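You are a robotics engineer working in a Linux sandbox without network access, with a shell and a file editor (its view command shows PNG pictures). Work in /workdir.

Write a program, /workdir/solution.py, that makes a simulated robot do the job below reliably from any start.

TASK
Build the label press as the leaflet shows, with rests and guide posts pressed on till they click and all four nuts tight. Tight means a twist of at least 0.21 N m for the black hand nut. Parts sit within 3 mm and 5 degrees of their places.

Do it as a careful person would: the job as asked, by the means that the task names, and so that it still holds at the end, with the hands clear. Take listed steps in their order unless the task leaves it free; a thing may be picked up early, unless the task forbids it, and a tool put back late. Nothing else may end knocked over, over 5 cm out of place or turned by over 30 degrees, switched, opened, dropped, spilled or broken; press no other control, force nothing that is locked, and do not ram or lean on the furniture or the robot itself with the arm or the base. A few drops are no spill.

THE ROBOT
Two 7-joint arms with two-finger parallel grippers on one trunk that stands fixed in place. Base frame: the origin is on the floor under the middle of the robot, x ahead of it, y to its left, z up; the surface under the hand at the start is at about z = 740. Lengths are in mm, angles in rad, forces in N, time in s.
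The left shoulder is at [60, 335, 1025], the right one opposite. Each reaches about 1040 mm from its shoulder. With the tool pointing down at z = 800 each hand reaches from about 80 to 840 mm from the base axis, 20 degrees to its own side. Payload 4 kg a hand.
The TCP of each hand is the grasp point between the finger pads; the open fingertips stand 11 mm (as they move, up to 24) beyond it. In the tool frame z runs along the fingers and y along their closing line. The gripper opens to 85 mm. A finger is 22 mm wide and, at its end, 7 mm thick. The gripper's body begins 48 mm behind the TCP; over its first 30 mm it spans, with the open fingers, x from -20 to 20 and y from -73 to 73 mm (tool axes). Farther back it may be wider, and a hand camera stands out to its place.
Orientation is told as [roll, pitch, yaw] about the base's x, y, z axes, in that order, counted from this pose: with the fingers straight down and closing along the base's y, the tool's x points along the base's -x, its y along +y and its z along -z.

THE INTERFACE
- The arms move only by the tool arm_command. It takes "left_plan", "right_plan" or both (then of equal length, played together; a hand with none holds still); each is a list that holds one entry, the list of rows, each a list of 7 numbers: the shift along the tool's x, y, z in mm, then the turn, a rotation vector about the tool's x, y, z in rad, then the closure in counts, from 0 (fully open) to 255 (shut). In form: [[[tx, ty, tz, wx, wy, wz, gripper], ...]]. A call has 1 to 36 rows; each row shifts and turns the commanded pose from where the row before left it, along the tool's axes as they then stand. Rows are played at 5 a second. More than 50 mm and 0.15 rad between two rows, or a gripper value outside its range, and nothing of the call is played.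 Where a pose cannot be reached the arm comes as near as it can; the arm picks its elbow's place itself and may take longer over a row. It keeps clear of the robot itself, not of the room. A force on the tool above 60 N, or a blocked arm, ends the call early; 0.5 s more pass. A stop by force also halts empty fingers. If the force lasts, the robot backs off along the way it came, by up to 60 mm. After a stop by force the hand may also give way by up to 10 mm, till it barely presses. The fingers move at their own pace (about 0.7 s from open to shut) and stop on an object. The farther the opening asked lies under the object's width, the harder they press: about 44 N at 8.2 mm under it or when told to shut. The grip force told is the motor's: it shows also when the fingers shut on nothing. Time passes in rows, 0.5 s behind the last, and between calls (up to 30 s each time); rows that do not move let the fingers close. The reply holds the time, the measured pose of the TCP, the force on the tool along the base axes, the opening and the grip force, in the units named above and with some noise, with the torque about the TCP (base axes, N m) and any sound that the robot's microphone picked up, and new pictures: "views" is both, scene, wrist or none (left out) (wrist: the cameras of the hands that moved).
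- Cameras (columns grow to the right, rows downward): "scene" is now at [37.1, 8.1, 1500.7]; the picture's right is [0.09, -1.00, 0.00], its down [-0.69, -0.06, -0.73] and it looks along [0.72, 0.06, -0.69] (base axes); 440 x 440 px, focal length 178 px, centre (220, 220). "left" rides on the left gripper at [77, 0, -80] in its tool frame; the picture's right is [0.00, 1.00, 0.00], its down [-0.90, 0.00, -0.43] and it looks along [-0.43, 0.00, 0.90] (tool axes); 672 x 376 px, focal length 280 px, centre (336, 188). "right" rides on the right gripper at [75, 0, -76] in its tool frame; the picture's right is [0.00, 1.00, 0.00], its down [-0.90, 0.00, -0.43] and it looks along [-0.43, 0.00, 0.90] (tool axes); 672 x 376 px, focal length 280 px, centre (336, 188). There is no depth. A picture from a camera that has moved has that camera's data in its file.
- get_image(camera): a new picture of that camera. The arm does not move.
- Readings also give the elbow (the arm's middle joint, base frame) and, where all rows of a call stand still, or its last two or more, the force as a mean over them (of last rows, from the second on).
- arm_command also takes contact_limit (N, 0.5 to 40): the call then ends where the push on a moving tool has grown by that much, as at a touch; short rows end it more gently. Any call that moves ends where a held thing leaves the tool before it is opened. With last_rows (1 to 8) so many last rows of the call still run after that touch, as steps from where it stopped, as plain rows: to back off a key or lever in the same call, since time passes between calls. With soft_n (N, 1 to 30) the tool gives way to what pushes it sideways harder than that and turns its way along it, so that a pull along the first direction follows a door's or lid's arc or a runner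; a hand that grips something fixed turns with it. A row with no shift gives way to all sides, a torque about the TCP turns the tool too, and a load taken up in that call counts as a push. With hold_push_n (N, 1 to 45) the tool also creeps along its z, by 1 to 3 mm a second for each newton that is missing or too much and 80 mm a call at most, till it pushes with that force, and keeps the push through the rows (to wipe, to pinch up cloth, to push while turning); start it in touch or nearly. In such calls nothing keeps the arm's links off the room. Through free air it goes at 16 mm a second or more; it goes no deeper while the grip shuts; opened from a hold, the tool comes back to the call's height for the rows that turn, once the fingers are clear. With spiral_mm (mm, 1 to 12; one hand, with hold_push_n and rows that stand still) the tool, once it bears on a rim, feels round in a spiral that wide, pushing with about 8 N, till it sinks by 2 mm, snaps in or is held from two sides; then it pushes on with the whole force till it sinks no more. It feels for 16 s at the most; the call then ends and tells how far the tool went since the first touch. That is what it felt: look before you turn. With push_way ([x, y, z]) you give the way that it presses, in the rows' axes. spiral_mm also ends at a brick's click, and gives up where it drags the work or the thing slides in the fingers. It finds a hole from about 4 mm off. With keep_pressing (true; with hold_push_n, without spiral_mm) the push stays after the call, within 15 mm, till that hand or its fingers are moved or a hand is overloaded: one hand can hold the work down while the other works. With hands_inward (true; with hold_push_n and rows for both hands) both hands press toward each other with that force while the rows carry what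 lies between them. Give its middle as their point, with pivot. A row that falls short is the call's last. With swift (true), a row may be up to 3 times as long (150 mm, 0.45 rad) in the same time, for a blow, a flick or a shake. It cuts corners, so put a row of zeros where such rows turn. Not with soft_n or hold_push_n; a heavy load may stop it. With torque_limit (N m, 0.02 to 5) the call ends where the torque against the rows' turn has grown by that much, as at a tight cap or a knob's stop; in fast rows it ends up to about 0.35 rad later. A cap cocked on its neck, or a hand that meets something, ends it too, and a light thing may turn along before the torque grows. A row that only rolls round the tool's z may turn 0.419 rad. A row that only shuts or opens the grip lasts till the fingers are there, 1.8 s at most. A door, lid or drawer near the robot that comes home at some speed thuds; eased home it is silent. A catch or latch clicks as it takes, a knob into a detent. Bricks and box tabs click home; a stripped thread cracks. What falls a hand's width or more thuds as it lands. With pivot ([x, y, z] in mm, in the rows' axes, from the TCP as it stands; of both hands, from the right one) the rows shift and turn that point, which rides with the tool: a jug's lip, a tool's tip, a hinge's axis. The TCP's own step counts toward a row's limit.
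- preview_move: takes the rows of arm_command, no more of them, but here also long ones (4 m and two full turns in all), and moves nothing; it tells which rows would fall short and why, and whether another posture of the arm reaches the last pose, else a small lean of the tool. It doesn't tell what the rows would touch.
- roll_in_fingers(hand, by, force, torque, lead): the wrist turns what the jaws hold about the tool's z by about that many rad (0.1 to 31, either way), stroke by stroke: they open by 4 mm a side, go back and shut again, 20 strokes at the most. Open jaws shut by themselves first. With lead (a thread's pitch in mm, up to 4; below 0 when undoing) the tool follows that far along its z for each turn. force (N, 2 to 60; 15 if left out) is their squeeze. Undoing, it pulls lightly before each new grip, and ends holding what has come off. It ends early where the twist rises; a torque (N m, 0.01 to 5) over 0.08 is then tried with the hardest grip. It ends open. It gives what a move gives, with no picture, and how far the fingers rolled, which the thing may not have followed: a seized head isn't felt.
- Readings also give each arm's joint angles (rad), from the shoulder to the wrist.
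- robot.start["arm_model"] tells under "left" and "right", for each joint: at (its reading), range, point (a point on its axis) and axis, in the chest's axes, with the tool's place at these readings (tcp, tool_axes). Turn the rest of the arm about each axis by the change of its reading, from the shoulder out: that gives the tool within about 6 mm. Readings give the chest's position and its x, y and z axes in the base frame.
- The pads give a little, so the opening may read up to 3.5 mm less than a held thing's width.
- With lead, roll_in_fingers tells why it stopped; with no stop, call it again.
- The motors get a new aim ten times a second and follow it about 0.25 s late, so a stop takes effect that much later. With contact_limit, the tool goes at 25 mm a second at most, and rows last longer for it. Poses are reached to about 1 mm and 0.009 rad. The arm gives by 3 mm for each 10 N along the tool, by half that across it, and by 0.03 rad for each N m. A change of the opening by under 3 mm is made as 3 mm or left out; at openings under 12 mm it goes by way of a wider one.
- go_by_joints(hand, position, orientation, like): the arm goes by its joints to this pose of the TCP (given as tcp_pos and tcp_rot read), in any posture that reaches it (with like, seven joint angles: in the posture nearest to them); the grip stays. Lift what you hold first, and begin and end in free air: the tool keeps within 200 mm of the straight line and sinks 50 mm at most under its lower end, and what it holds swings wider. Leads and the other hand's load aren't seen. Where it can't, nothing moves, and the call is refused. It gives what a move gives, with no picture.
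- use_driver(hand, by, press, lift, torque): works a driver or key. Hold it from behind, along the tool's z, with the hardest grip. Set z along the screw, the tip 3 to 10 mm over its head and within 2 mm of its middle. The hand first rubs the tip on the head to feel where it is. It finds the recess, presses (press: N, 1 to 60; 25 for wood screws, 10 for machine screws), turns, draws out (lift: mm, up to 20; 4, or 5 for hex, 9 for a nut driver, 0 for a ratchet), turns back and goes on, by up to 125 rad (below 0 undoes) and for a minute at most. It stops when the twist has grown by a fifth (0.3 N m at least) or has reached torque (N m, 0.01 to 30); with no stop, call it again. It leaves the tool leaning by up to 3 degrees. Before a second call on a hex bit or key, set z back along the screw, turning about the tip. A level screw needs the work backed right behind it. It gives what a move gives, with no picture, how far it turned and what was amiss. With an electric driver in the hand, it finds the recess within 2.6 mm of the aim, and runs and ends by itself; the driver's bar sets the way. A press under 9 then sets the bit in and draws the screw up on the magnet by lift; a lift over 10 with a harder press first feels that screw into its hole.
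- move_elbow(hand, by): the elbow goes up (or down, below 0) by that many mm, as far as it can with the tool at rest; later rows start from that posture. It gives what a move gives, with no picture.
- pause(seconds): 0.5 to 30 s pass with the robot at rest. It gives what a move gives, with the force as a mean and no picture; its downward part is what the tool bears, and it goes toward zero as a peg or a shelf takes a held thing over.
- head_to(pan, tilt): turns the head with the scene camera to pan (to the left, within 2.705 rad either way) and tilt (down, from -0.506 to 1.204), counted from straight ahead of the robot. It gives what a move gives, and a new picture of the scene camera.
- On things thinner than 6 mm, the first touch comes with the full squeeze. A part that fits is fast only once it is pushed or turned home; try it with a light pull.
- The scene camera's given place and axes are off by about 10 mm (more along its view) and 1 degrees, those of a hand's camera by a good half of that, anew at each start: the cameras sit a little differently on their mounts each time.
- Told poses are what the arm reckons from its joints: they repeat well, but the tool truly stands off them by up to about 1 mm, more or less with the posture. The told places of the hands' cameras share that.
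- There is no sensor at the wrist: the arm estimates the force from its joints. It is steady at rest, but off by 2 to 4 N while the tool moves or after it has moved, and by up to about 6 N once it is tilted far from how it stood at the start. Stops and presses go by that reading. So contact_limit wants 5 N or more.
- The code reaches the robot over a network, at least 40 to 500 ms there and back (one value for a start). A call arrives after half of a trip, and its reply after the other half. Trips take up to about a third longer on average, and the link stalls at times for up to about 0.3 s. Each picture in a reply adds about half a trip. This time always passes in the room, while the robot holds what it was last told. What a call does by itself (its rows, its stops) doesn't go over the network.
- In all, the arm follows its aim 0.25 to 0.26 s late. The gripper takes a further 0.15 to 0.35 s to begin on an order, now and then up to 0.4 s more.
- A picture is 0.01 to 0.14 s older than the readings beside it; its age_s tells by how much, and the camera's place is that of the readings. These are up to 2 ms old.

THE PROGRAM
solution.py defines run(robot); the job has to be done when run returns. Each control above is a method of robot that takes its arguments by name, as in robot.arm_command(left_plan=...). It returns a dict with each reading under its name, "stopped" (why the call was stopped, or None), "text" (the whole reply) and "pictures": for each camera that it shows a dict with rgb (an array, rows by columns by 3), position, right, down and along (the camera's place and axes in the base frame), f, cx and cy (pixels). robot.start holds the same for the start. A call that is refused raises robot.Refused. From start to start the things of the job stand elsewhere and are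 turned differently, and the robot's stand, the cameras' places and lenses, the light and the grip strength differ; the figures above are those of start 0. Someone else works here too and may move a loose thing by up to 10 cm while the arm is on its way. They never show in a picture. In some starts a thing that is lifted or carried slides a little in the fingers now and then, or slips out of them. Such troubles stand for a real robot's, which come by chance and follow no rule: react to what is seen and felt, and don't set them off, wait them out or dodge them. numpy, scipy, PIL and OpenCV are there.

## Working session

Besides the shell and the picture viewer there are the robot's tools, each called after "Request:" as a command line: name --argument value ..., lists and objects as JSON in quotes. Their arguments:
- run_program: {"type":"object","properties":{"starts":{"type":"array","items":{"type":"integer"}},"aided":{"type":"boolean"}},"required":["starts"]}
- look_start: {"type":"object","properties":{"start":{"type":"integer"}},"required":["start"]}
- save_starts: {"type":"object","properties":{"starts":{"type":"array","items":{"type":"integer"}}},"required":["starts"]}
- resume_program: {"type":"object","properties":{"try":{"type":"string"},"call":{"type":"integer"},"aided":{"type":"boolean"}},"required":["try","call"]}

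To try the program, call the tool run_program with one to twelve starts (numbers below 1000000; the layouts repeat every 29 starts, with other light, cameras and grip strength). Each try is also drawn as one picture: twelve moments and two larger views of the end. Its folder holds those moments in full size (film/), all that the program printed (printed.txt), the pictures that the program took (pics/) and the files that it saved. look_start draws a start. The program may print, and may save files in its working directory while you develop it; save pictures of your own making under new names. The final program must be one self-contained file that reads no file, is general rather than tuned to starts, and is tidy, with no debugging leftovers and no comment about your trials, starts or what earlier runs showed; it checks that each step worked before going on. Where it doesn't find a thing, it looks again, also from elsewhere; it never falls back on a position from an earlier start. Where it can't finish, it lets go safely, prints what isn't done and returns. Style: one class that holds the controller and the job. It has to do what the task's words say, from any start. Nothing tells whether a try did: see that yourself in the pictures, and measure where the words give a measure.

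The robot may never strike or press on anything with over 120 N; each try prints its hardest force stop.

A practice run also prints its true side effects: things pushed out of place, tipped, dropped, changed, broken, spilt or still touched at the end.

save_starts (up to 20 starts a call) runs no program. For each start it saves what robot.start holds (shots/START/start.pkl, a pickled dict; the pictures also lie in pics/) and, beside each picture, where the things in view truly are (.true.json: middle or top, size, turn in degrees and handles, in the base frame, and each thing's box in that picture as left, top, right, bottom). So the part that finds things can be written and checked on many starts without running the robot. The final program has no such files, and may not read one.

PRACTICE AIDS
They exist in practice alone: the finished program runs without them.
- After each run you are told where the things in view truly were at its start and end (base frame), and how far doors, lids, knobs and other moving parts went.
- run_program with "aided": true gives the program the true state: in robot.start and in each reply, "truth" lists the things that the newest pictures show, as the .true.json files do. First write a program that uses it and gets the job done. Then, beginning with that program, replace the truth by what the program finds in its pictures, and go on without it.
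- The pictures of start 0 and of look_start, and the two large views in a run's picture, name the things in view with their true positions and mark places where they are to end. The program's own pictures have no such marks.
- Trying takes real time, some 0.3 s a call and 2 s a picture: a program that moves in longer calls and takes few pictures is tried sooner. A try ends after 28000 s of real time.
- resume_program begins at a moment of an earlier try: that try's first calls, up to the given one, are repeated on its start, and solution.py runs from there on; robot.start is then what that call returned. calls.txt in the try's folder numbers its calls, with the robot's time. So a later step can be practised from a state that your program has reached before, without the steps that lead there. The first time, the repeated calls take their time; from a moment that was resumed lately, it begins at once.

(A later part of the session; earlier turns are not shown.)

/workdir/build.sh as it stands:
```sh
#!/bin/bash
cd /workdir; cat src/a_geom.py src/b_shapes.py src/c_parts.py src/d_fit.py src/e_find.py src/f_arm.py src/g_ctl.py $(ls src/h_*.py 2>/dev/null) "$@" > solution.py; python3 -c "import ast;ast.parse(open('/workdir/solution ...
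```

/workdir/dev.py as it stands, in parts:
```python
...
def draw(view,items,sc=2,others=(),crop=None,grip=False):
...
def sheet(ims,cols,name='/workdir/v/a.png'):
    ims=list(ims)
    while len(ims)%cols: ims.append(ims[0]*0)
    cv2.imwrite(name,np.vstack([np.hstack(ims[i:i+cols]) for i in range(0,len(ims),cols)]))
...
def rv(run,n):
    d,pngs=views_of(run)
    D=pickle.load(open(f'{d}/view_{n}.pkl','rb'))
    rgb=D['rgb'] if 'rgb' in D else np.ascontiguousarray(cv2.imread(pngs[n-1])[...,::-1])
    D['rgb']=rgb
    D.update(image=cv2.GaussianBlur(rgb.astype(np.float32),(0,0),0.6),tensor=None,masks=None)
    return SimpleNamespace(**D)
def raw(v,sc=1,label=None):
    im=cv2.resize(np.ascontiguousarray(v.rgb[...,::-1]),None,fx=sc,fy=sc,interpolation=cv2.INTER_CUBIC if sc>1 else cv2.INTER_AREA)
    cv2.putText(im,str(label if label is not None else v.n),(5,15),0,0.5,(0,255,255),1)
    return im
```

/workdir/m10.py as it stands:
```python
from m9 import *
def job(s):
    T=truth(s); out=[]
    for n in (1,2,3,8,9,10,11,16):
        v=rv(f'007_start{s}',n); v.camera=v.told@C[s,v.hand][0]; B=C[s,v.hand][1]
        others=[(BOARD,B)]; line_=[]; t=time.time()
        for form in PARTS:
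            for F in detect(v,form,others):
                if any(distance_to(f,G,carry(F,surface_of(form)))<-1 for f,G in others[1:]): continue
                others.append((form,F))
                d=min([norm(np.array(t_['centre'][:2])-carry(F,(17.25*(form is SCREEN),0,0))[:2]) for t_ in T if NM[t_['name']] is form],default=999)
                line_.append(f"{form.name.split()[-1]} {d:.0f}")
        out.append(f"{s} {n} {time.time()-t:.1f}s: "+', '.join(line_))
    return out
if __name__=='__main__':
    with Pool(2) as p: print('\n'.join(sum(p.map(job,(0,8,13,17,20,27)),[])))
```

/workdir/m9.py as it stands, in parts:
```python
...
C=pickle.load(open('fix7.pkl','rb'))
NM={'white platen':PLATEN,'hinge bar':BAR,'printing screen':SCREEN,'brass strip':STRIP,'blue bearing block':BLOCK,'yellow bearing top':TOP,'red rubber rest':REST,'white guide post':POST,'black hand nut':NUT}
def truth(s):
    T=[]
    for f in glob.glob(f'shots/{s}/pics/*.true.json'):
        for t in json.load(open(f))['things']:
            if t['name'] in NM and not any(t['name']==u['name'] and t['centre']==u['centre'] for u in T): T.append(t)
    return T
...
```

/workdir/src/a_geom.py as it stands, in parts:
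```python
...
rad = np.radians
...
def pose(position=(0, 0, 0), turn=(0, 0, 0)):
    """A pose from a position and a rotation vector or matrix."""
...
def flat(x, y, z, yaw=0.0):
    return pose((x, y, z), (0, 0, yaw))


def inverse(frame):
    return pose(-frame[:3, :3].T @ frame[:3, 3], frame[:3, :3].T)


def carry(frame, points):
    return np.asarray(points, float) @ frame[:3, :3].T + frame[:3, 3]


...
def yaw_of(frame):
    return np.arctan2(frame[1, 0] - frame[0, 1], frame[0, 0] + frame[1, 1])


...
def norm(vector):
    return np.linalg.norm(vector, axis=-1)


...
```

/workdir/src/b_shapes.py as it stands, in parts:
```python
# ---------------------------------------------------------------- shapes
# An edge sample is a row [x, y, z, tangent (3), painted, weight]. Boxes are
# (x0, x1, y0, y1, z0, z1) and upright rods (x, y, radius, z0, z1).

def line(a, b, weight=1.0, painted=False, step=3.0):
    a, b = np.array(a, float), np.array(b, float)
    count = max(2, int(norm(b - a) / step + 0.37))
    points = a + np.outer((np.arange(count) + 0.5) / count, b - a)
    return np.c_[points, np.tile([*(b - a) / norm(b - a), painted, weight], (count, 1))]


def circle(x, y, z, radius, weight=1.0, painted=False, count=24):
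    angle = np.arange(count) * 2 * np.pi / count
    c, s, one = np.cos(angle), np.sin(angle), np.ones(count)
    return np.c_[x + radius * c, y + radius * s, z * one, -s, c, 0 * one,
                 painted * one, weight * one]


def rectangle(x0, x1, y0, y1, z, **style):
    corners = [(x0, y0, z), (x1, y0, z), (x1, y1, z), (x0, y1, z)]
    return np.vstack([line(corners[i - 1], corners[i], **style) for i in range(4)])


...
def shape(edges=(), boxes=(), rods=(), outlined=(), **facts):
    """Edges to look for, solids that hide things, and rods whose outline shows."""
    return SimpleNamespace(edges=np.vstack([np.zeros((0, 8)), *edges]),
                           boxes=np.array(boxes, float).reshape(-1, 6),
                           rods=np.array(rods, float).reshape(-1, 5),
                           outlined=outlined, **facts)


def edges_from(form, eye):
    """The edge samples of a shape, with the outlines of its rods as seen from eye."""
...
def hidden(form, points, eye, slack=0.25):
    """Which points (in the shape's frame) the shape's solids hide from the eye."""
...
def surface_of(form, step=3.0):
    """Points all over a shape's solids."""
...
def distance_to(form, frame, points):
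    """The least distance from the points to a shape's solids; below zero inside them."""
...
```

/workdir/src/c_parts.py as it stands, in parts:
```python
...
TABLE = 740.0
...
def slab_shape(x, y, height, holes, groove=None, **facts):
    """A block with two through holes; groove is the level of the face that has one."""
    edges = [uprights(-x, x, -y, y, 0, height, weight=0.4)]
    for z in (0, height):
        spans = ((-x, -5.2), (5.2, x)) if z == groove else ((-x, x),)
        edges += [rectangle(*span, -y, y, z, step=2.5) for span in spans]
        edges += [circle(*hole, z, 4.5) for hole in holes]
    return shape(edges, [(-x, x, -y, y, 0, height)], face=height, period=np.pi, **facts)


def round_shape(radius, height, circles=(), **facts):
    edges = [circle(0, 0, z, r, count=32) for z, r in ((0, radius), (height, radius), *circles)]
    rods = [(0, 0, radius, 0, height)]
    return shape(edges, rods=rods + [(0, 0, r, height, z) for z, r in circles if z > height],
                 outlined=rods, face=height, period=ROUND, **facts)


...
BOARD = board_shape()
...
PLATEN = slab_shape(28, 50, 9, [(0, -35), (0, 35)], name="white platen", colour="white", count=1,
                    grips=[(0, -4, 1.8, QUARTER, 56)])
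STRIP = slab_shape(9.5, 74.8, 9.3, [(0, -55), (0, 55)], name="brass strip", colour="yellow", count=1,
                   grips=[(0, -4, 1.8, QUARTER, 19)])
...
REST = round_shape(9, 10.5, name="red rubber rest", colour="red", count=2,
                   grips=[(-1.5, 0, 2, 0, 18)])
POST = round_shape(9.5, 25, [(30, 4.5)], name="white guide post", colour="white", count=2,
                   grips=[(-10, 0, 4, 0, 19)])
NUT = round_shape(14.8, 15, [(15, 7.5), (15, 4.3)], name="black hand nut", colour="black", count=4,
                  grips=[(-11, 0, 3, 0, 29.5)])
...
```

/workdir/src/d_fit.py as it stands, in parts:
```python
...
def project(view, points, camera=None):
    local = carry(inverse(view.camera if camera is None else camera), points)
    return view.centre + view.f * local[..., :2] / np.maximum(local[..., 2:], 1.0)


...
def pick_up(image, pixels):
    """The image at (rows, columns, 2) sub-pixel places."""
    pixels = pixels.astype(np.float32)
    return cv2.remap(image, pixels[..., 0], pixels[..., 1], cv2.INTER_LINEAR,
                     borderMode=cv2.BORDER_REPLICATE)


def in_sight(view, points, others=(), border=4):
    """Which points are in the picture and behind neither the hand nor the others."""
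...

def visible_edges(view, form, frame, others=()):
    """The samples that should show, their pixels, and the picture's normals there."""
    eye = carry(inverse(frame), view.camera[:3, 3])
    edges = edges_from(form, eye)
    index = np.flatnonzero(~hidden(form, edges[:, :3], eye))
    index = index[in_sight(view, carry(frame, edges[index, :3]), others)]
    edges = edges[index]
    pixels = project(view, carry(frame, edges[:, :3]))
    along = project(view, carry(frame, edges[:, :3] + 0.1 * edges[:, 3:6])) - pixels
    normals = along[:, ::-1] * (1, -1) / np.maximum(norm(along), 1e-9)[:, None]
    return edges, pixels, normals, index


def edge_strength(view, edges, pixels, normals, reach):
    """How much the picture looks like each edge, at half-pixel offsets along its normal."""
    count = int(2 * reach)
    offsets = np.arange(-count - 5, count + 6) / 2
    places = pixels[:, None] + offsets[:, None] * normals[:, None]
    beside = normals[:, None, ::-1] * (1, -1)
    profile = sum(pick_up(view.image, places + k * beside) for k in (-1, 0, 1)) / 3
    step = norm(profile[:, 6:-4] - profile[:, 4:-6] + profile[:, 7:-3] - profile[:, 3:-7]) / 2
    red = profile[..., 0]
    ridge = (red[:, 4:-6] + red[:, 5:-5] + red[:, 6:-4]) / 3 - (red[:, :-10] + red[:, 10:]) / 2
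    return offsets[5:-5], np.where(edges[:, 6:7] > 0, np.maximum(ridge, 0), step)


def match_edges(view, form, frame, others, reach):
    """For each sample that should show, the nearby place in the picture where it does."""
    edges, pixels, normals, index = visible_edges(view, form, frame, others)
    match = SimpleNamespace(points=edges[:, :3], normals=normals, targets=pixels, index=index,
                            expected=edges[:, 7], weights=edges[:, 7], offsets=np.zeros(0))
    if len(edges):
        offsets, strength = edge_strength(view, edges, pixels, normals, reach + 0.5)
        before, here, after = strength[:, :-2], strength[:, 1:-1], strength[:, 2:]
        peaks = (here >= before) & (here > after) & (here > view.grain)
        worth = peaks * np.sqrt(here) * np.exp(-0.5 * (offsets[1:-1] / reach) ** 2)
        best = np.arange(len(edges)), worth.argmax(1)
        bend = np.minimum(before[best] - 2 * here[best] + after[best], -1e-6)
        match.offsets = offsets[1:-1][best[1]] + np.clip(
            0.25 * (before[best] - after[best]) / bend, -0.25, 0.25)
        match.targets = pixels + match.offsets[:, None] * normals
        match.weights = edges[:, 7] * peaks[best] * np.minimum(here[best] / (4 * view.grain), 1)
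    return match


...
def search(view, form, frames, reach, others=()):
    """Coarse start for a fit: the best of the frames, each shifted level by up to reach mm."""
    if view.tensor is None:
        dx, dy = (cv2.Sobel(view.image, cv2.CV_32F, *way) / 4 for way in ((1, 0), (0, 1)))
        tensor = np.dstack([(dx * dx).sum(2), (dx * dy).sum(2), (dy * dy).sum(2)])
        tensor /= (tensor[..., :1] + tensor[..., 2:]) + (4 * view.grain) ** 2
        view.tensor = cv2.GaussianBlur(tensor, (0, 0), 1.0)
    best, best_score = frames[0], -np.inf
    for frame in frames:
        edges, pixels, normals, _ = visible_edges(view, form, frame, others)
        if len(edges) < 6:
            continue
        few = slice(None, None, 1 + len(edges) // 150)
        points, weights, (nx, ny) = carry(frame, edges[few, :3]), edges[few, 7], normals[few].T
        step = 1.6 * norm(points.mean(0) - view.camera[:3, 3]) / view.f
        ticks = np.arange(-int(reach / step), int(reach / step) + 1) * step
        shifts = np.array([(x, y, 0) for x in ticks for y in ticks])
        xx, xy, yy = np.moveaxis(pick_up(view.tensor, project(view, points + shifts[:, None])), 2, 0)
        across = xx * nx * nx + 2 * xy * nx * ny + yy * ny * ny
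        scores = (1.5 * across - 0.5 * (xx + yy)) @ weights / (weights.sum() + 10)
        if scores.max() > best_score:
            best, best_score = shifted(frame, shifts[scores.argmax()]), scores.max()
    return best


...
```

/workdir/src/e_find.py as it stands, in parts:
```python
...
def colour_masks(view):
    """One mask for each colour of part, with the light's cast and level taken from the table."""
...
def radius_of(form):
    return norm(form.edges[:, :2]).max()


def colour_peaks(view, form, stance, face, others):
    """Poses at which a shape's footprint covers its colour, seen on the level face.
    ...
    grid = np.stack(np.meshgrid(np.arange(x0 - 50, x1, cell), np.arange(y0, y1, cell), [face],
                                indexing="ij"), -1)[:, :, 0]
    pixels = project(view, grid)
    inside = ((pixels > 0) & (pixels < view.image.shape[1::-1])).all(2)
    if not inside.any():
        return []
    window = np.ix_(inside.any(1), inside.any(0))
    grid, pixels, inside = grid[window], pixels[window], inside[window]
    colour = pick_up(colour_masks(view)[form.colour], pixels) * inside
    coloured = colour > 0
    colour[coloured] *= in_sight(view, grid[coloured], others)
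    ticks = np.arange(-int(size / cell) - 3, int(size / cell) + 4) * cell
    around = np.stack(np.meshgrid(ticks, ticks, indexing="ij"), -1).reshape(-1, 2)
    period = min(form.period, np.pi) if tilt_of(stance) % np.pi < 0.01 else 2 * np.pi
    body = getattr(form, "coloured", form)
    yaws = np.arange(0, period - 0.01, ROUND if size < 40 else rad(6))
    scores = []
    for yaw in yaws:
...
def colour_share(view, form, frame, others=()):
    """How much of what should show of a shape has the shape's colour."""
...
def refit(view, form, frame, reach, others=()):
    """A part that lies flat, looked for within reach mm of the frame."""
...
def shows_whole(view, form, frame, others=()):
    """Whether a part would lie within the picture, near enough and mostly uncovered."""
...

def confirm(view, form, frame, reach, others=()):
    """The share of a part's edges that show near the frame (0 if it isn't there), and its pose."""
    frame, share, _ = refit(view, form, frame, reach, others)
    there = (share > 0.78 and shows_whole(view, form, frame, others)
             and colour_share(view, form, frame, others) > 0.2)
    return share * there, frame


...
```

View /workdir/v/a.png

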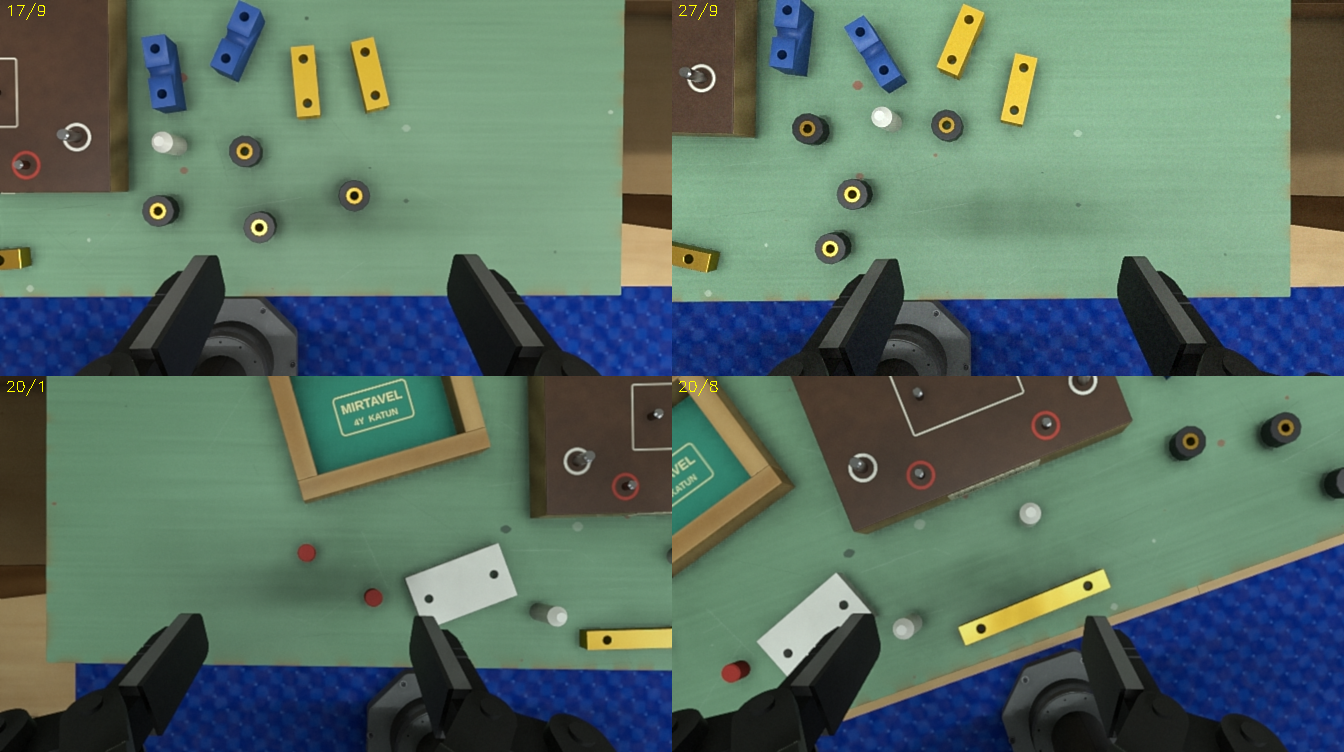

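```bash
cd /workdir && cat > m11.py <<'EOF'
from m9 import *
for s in (0,8,13,17,20,27):
  for form,ns in ((NUT,(9,)),(PLATEN,(1,8)),(STRIP,(8,16)),(POST,(8,)),(REST,(1,))):
    for n in ns:
        v=rv(f'007_start{s}',n); v.camera=v.told@C[s,v.hand][0]
        r, g, b = np.moveaxis(v.image + 1, 2, 0)
        table = (r < 0.92 * g) & (r > 0.62 * g) & (b < 0.95 * g) & (b > 0.62 * g) & (g > 60)
        level = np.median(v.image[table], 0)
        im=np.dstack([0.79 * r / level[0], g / level[1], 0.77 * b / level[2]])
        t=[t for t in truth(s) if NM[t['name']] is form][0]
        F=flat(*t['centre'][:2],TABLE,rad(t['yaw']+90))
        P={NUT:circle(0,0,15,11)[:,:3],PLATEN:line((0,-25,9),(0,25,9))[:,:3],STRIP:line((0,-45,9),(0,45,9))[:,:3],POST:circle(0,0,27,5)[:,:3],REST:circle(0,0,10,4)[:,:3]}[form] if 0 else (circle(0,0,15,11) if form is NUT else line((0,-25,9),(0,25,9)) if form is PLATEN else line((0,-45,9),(0,45,9)) if form is STRIP else circle(0,0,27,5) if form is POST else circle(0,0,10,4))[:,:3]
        P=carry(F,P); P=P[in_sight(v,P)]
        if len(P)<5: continue
        c=pick_up(im,project(v,P)[None])[0]
        q=lambda a: np.percentile(a,[10,90])
        print(s,n,form.name,'g',q(c[:,1]),'r/g',q(c[:,0]/c[:,1]),'b/g',q(c[:,2]/c[:,1]))
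EOF
python3 m11.py | sort -k3,4
```

```text
0 9 black hand nut g [0.52 0.55] r/g [0.99 1.02] b/g [0.89 0.96]
13 9 black hand nut g [0.48 0.53] r/g [0.99 1.03] b/g [0.95 0.98]
17 9 black hand nut g [0.52 0.54] r/g [0.98 1.06] b/g [0.86 0.97]
20 9 black hand nut g [0.42 0.47] r/g [1.   1.01] b/g [0.93 0.96]
27 9 black hand nut g [0.51 0.54] r/g [0.99 1.03] b/g [0.92 0.96]
8 9 black hand nut g [0.42 0.46] r/g [1.   1.01] b/g [0.95 0.97]
0 16 brass strip g [1.46 1.59] r/g [1.01 1.1 ] b/g [0.46 0.57]
0 8 brass strip g [1.3  1.52] r/g [1.   1.16] b/g [0.38 0.49]
13 16 brass strip g [1.16 1.77] r/g [1.04 1.28] b/g [0.32 0.56]
13 8 brass strip g [0.9  1.75] r/g [1.06 1.32] b/g [0.29 0.53]
17 16 brass strip g [1.52 1.61] r/g [1.09 1.16] b/g [0.42 0.46]
17 8 brass strip g [1.37 1.74] r/g [1.13 1.27] b/g [0.33 0.46]
20 16 brass strip g [1.53 1.59] r/g [1.   1.03] b/g [0.43 0.5 ]
20 8 brass strip g [1.31 1.62] r/g [1.12 1.26] b/g [0.34 0.47]
27 16 brass strip g [1.13 1.5 ] r/g [1.04 1.26] b/g [0.33 0.69]
27 8 brass strip g [0.96 1.72] r/g [0.98 1.28] b/g [0.31 0.59]
8 16 brass strip g [1.37 1.72] r/g [1.01 1.23] b/g [0.36 0.63]
8 8 brass strip g [0.96 1.68] r/g [1.03 1.28] b/g [0.31 0.55]
0 1 red rubber rest g [0.38 0.41] r/g [2.63 2.74] b/g [0.86 0.89]
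13 1 red rubber rest g [0.42 0.45] r/g [2.63 2.78] b/g [0.85 0.91]
17 1 red rubber rest g [0.3  0.32] r/g [2.74 2.95] b/g [0.84 0.89]
20 1 red rubber rest g [0.34 0.36] r/g [2.65 2.73] b/g [0.87 0.89]
27 1 red rubber rest g [0.45 0.46] r/g [2.56 2.6 ] b/g [0.86 0.88]
8 1 red rubber rest g [0.33 0.35] r/g [2.52 2.63] b/g [0.86 0.89]
0 8 white guide post g [1.26 1.44] r/g [1.   1.02] b/g [0.89 0.91]
13 8 white guide post g [1.16 1.44] r/g [1.03 1.04] b/g [0.91 0.94]
20 8 white guide post g [1.19 1.35] r/g [1.02 1.03] b/g [0.91 0.92]
27 8 white guide post g [1.33 1.43] r/g [1.01 1.02] b/g [0.9  0.91]
8 8 white guide post g [1.4  1.58] r/g [1.01 1.02] b/g [0.91 0.92]
0 1 white platen g [1.52 1.54] r/g [1.01 1.01] b/g [0.92 0.92]
0 8 white platen g [1.45 1.47] r/g [1.   1.01] b/g [0.92 0.92]
13 1 white platen g [1.52 1.55] r/g [1.02 1.03] b/g [0.94 0.95]
13 8 white platen g [1.5  1.55] r/g [1.02 1.03] b/g [0.94 0.95]
17 1 white platen g [1.47 1.56] r/g [1.02 1.03] b/g [0.93 0.93]
17 8 white platen g [1.48 1.52] r/g [1.02 1.03] b/g [0.93 0.93]
20 1 white platen g [1.46 1.48] r/g [1.03 1.04] b/g [0.93 0.93]
20 8 white platen g [1.45 1.51] r/g [1.02 1.03] b/g [0.92 0.92]
27 1 white platen g [1.53 1.55] r/g [1.01 1.02] b/g [0.92 0.93]
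27 8 white platen g [1.48 1.52] r/g [1.01 1.01] b/g [0.92 0.92]
8 1 white platen g [1.45 1.47] r/g [1.01 1.02] b/g [0.92 0.93]
8 8 white platen g [1.55 1.61] r/g [1.01 1.02] b/g [0.92 0.92]
```

```bash
cd /workdir && cat > m12.py <<'EOF'
from m9 import *
ims=[]
for s,n,form in ((17,9,NUT),(27,9,NUT),(20,1,PLATEN),(20,8,STRIP)):
    v=rv(f'007_start{s}',n); v.camera=v.told@C[s,v.hand][0]; others=[(BOARD,C[s,v.hand][1])]
    for peak in colour_peaks(v,form,pose((0,0,TABLE)),TABLE+form.face,others):
        F,q,c=refit(v,form,peak,6+0.15*radius_of(form),others)
        print(s,n,peak[:2,3].round(),round(np.degrees(yaw_of(peak))),F[:2,3].round(),round(np.degrees(yaw_of(F))),round(q,2),round(colour_share(v,form,F,others),2),shows_whole(v,form,F,others))
    m=colour_masks(v)[form.colour]; im=raw(v); im[m>0]=(255,0,255); ims.append(im)
sheet(ims,2)
EOF
python3 m12.py
```

```text
17 9 [ 500. -272.] 0 [ 499. -276.] 0 0.22 0.84 True
17 9 [ 474. -292.] 0 [ 465. -297.] 0 0.23 1.0 True
17 9 [ 474. -309.] 0 [ 472. -309.] 0 0.2 0.91 True
17 9 [ 582. -290.] 0 [ 582. -289.] 0 0.95 0.34 True
17 9 [ 474. -326.] 0 [ 475. -321.] 0 0.24 0.84 True
17 9 [ 612. -380.] 0 [ 611. -379.] 0 1.0 0.32 True
17 9 [ 500. -284.] 0 [ 502. -290.] 0 0.25 0.65 True
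27 9 [ 504. -273.] 0 [ 498. -266.] 0 0.25 0.91 True
27 9 [ 474. -298.] 0 [ 476. -308.] 0 0.37 0.88 True
27 9 [ 474. -330.] 0 [ 466. -338.] 0 0.5 0.69 True
27 9 [ 502. -285.] 0 [ 506. -290.] 0 0.41 0.54 True
27 9 [ 490. -296.] 0 [ 496. -296.] 0 0.39 0.87 True
27 9 [ 474. -310.] 0 [ 473. -307.] 0 0.31 0.91 True
27 9 [ 684. -303.] 0 [ 685. -302.] 0 0.94 0.25 True
20 1 [597. 220.] 24 [597. 221.] 21 0.74 0.87 True
20 1 [603. 203.] 18 [597. 221.] 21 0.74 0.87 True
20 1 [591. 237.] 18 [597. 221.] 21 0.74 0.86 True
20 1 [614. 224.] 48 [610. 231.] 49 0.29 0.54 True
20 8 [548.  20.] 0 [546.  18.] 2 0.75 0.83 True
20 8 [546.  42.] 0 [546.  27.] 2 0.55 0.81 True
20 8 [548.  -6.] 0 [547.  10.] 2 0.54 0.8 True
20 8 [723. 270.] 18 [724. 282.] 17 0.41 0.83 False
```

```bash
cd /workdir && cat > m12.py <<'EOF'
from m9 import *
ims=[]
for s,n,form in ((20,1,PLATEN),(20,8,STRIP),(27,9,NUT)):
    v=rv(f'007_start{s}',n); v.camera=v.told@C[s,v.hand][0]; others=[(BOARD,C[s,v.hand][1])]
    for peak in [p for p in colour_peaks(v,form,pose((0,0,TABLE)),TABLE+form.face,others) if p[0,3]>520][:1]:
        F,q,c=refit(v,form,peak,6+0.15*radius_of(form),others)
        ims.append(draw(v,[(form,F)],4,others,crop=500))
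        print(F[:3,3],q,[t for t in truth(s) if NM[t['name']] is form][0])
sheet(ims,3)
EOF
python3 m12.py
```

```text
[596.64 220.98 740.03] 0.7447216890595009 {'name': 'white platen', 'centre': [596.0, 222.0, 745.0], 'size': [100.0, 56.0, 10.0], 'yaw': -69.0, 'tilt': 0, 'foot_top_z': [740.0, 749.0], 'box': [171, 219, 191, 232]}
[546.37  18.32 740.01] 0.7479541734860884 {'name': 'brass strip', 'centre': [547.0, 19.0, 745.0], 'size': [150.0, 19.0, 10.0], 'yaw': -88.0, 'tilt': 0, 'foot_top_z': [740.0, 750.0], 'box': [203, 231, 231, 236]}
[ 684.57 -302.02  739.99] 0.9365079365079365 {'name': 'black hand nut', 'centre': [566.0, -189.0, 748.0], 'size': [30.0, 30.0, 16.0], 'yaw': -99.0, 'tilt': 0, 'foot_top_z': [740.0, 756.0], 'box': [275, 278, 284, 286]}
```

View /workdir/v/a.png

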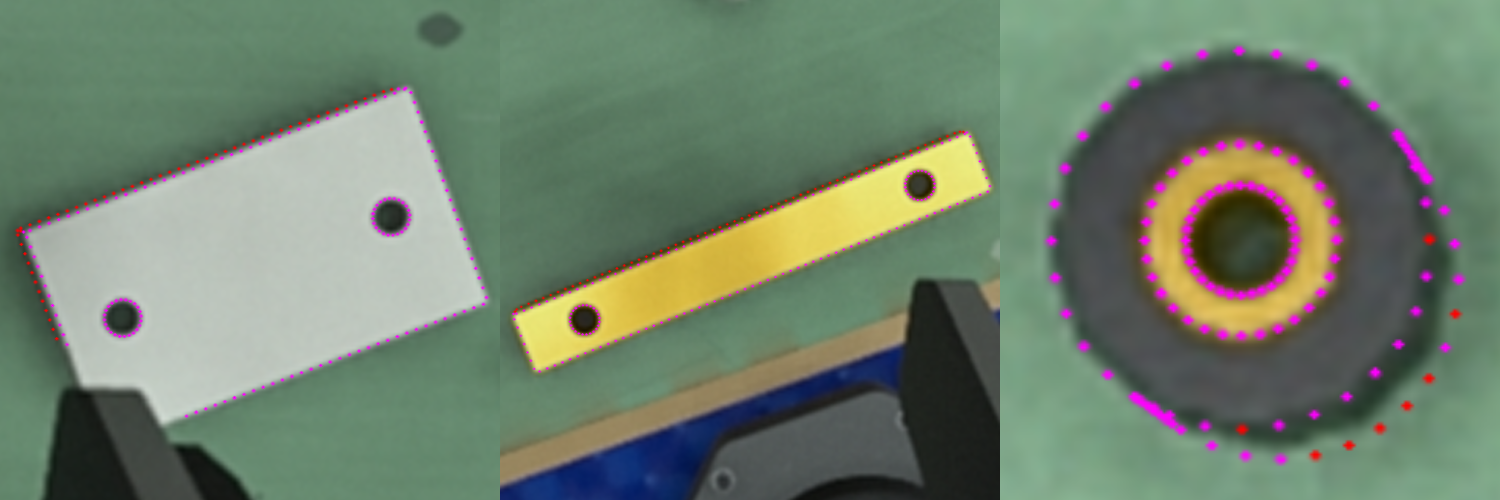

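```bash
cd /workdir && python3 - <<'EOF'
p='src/b_shapes.py'; s=open(p).read()
s=s.replace('''# An edge sample is a row [x, y, z, tangent (3), painted, weight]. Boxes are
# (x0, x1, y0, y1, z0, z1) and upright rods (x, y, radius, z0, z1).''','''# An edge sample is a row [x, y, z, tangent (3), painted, weight, wall], where wall is how far
# along z its twin edge lies. Boxes are (x0, x1, y0, y1, z0, z1), rods (x, y, radius, z0, z1).''')
s=s.replace("def line(a, b, weight=1.0, painted=False, step=3.0):","def line(a, b, weight=1.0, painted=False, wall=0.0, step=3.0):")
s=s.replace("painted, weight], (count, 1))]","painted, weight, wall], (count, 1))]")
s=s.replace("def circle(x, y, z, radius, weight=1.0, painted=False, count=24):","def circle(x, y, z, radius, weight=1.0, painted=False, wall=0.0, count=24):")
s=s.replace("painted * one, weight * one]","painted * one, weight * one, wall * one]")
s=s.replace("np.zeros((0, 8))","np.zeros((0, 9))")
open(p,'w').write(s)
p='src/c_parts.py'; s=open(p).read()
s=s.replace("edges += [rectangle(*span, -y, y, z, step=2.5) for span in spans]","edges += [rectangle(*span, -y, y, z, wall=height - 2 * z, step=2.5) for span in spans]")
s=s.replace("edges += [circle(*hole, z, 4.5) for hole in holes]","edges += [circle(*hole, z, 4.5, wall=height - 2 * z) for hole in holes]")
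s=s.replace('''    edges = [circle(0, 0, z, r, count=32) for z, r in ((0, radius), (height, radius), *circles)]
''','''    edges = [circle(0, 0, z, radius, wall=height - 2 * z, count=32) for z in (0, height)]
    edges += [circle(0, 0, z, r, count=32) for z, r in circles]
''')
open(p,'w').write(s)
p='src/d_fit.py'; s=open(p).read()
a=s.index('def visible_edges'); b=s.index('def edge_strength')
s=s[:a]+'''def visible_edges(view, form, frame, others=()):
    """The samples that should show, their pixels, and the picture's normals there.
    Of twin edges that run together in the picture only the nearer one counts."""
    eye = carry(inverse(frame), view.camera[:3, 3])
    edges = edges_from(form, eye)
    edges = edges[~hidden(form, edges[:, :3], eye)]
    edges = edges[in_sight(view, carry(frame, edges[:, :3]), others)]
    pixels, along, twin = (project(view, carry(frame, edges[:, :3] + step))
                           for step in (0, 0.1 * edges[:, 3:6], edges[:, 8:] * (0, 0, 1)))
    normals = (along - pixels)[:, ::-1] * (1, -1) / np.maximum(norm(along - pixels), 1e-9)[:, None]
    clear = (edges[:, 8] * (eye[2] - edges[:, 2]) <= 0) | (abs(((twin - pixels) * normals).sum(1)) > 4)
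    return edges[clear], pixels[clear], normals[clear]


'''+s[b:]
s=s.replace("edges, pixels, normals, index = visible_edges","edges, pixels, normals = visible_edges").replace("targets=pixels, index=index,","targets=pixels,").replace("edges, pixels, normals, _ = visible_edges","edges, pixels, normals = visible_edges")
open(p,'w').write(s)
p='src/e_find.py'; s=open(p).read()
s=s.replace("    colour = pick_up(colour_masks(view)[form.colour], pixels) * inside\n","    colour = pick_up(colour_masks(view)[form.colour], pixels) * (inside & (grid[..., 0] > x0))\n")
s=s.replace('''def confirm(''','''def overlap(a, b):
    """Whether two things, each a shape and its pose, take up the same room."""
    return any(distance_to(*one, carry(frame, 0.8 * surface_of(form) + (0, 0, 0.1 * form.face))) < -0.5
               for one, (form, frame) in ((a, b), (b, a)))


def confirm(''')
open(p,'w').write(s)
p='m10.py'; s=open(p).read()
s=s.replace("distance_to(f,G,carry(F,surface_of(form)))<-1 for f,G in others[1:]","overlap(o,(form,F)) for o in others[1:]").replace("(1,2,3,8,9,10,11,16)","(1,2,8,9,10,16)")
open(p,'w').write(s)
EOF
OMP_NUM_THREADS=1 OPENBLAS_NUM_THREADS=1 python3 m10.py; sed -n 1,12p runs/007_start0/calls.txt | cut -c1-200
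```

```text
0 1 1.8s: platen 2, post 2, rest 2, rest 2
0 2 1.4s: screen 1
0 8 1.7s: strip 1, nut 1, post 2, post 1
0 9 1.2s: block 1, block 1, top 2, top 1, nut 81, nut 1, nut 1, nut 1, post 0
0 10 1.9s: bar 1, block 2, top 2
0 16 2.0s: strip 2, block 2, block 2, nut 2, nut 2, post 2
8 1 1.7s: platen 2, post 1, rest 2, rest 1
8 2 1.5s: screen 1
8 8 1.7s: platen 1, strip 1, nut 3, nut 1, post 1, post 1
8 9 1.3s: block 1, block 1, top 1, top 1, nut 1, nut 72, nut 0, nut 1, post 1
8 10 1.8s: bar 1, block 1
8 16 2.0s: strip 0, block 1, block 1, nut 72, nut 0, post 0, post 1
13 1 1.7s: platen 1, post 1, rest 1, rest 1
13 2 1.5s: screen 0
13 8 2.0s: strip 1, post 1, post 1
13 9 1.2s: block 1, block 2, top 2, top 2, nut 64, nut 1, nut 1, nut 1, post 2
13 10 1.8s: bar 1, block 2, top 1, top 2
13 16 2.0s: platen 3, strip 0, block 3, block 4, nut 3, post 2, post 2
17 1 1.8s: platen 1, post 2, rest 2, rest 1
17 2 1.9s: screen 1
17 8 1.9s: platen 1, strip 1, nut 2, post 1
17 9 1.2s: block 2, top 1, top 1, nut 95, nut 1, nut 1, nut 2, post 1
17 10 1.8s: bar 1, block 1, top 1, top 0, nut 1
17 16 1.9s: strip 1, block 1, nut 1, nut 1, nut 1, post 2
20 1 1.8s: platen 1, post 1, rest 1, rest 2
20 2 1.7s: screen 2
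20 8 1.7s: strip 1, nut 1, post 1, post 1
20 9 1.1s: block 0, block 0, top 1, top 0, nut 1, nut 78, nut 0, nut 1
20 10 1.7s: bar 0, block 1, top 0, top 1
20 16 1.7s: platen 1, strip 0, block 1, block 1, nut 1, nut 1, post 1, post 1
27 1 1.9s: platen 0, rest 1, rest 0
27 2 1.5s: screen 0
27 8 1.7s: nut 0, nut 1, nut 0, post 0, rest 1
27 9 1.1s: block 1, top 1, top 1, nut 113, nut 0, nut 1, nut 1, post 1
27 10 1.7s: bar 1, block 1, block 1, top 1, top 1, nut 113, post 1
27 16 1.8s: strip 1, block 1, block 1, nut 0, nut 1, post 1, post 1
1 7.8 s go_by_joints
2 14.9 s go_by_joints
3 16.7 s arm_command
4 16.9 s get_image
5 19.4 s arm_command
6 19.7 s get_image
7 22.8 s arm_command
8 23.0 s get_image
9 26.1 s arm_command
10 26.4 s get_image
11 30.4 s arm_command
12 30.6 s get_image
```

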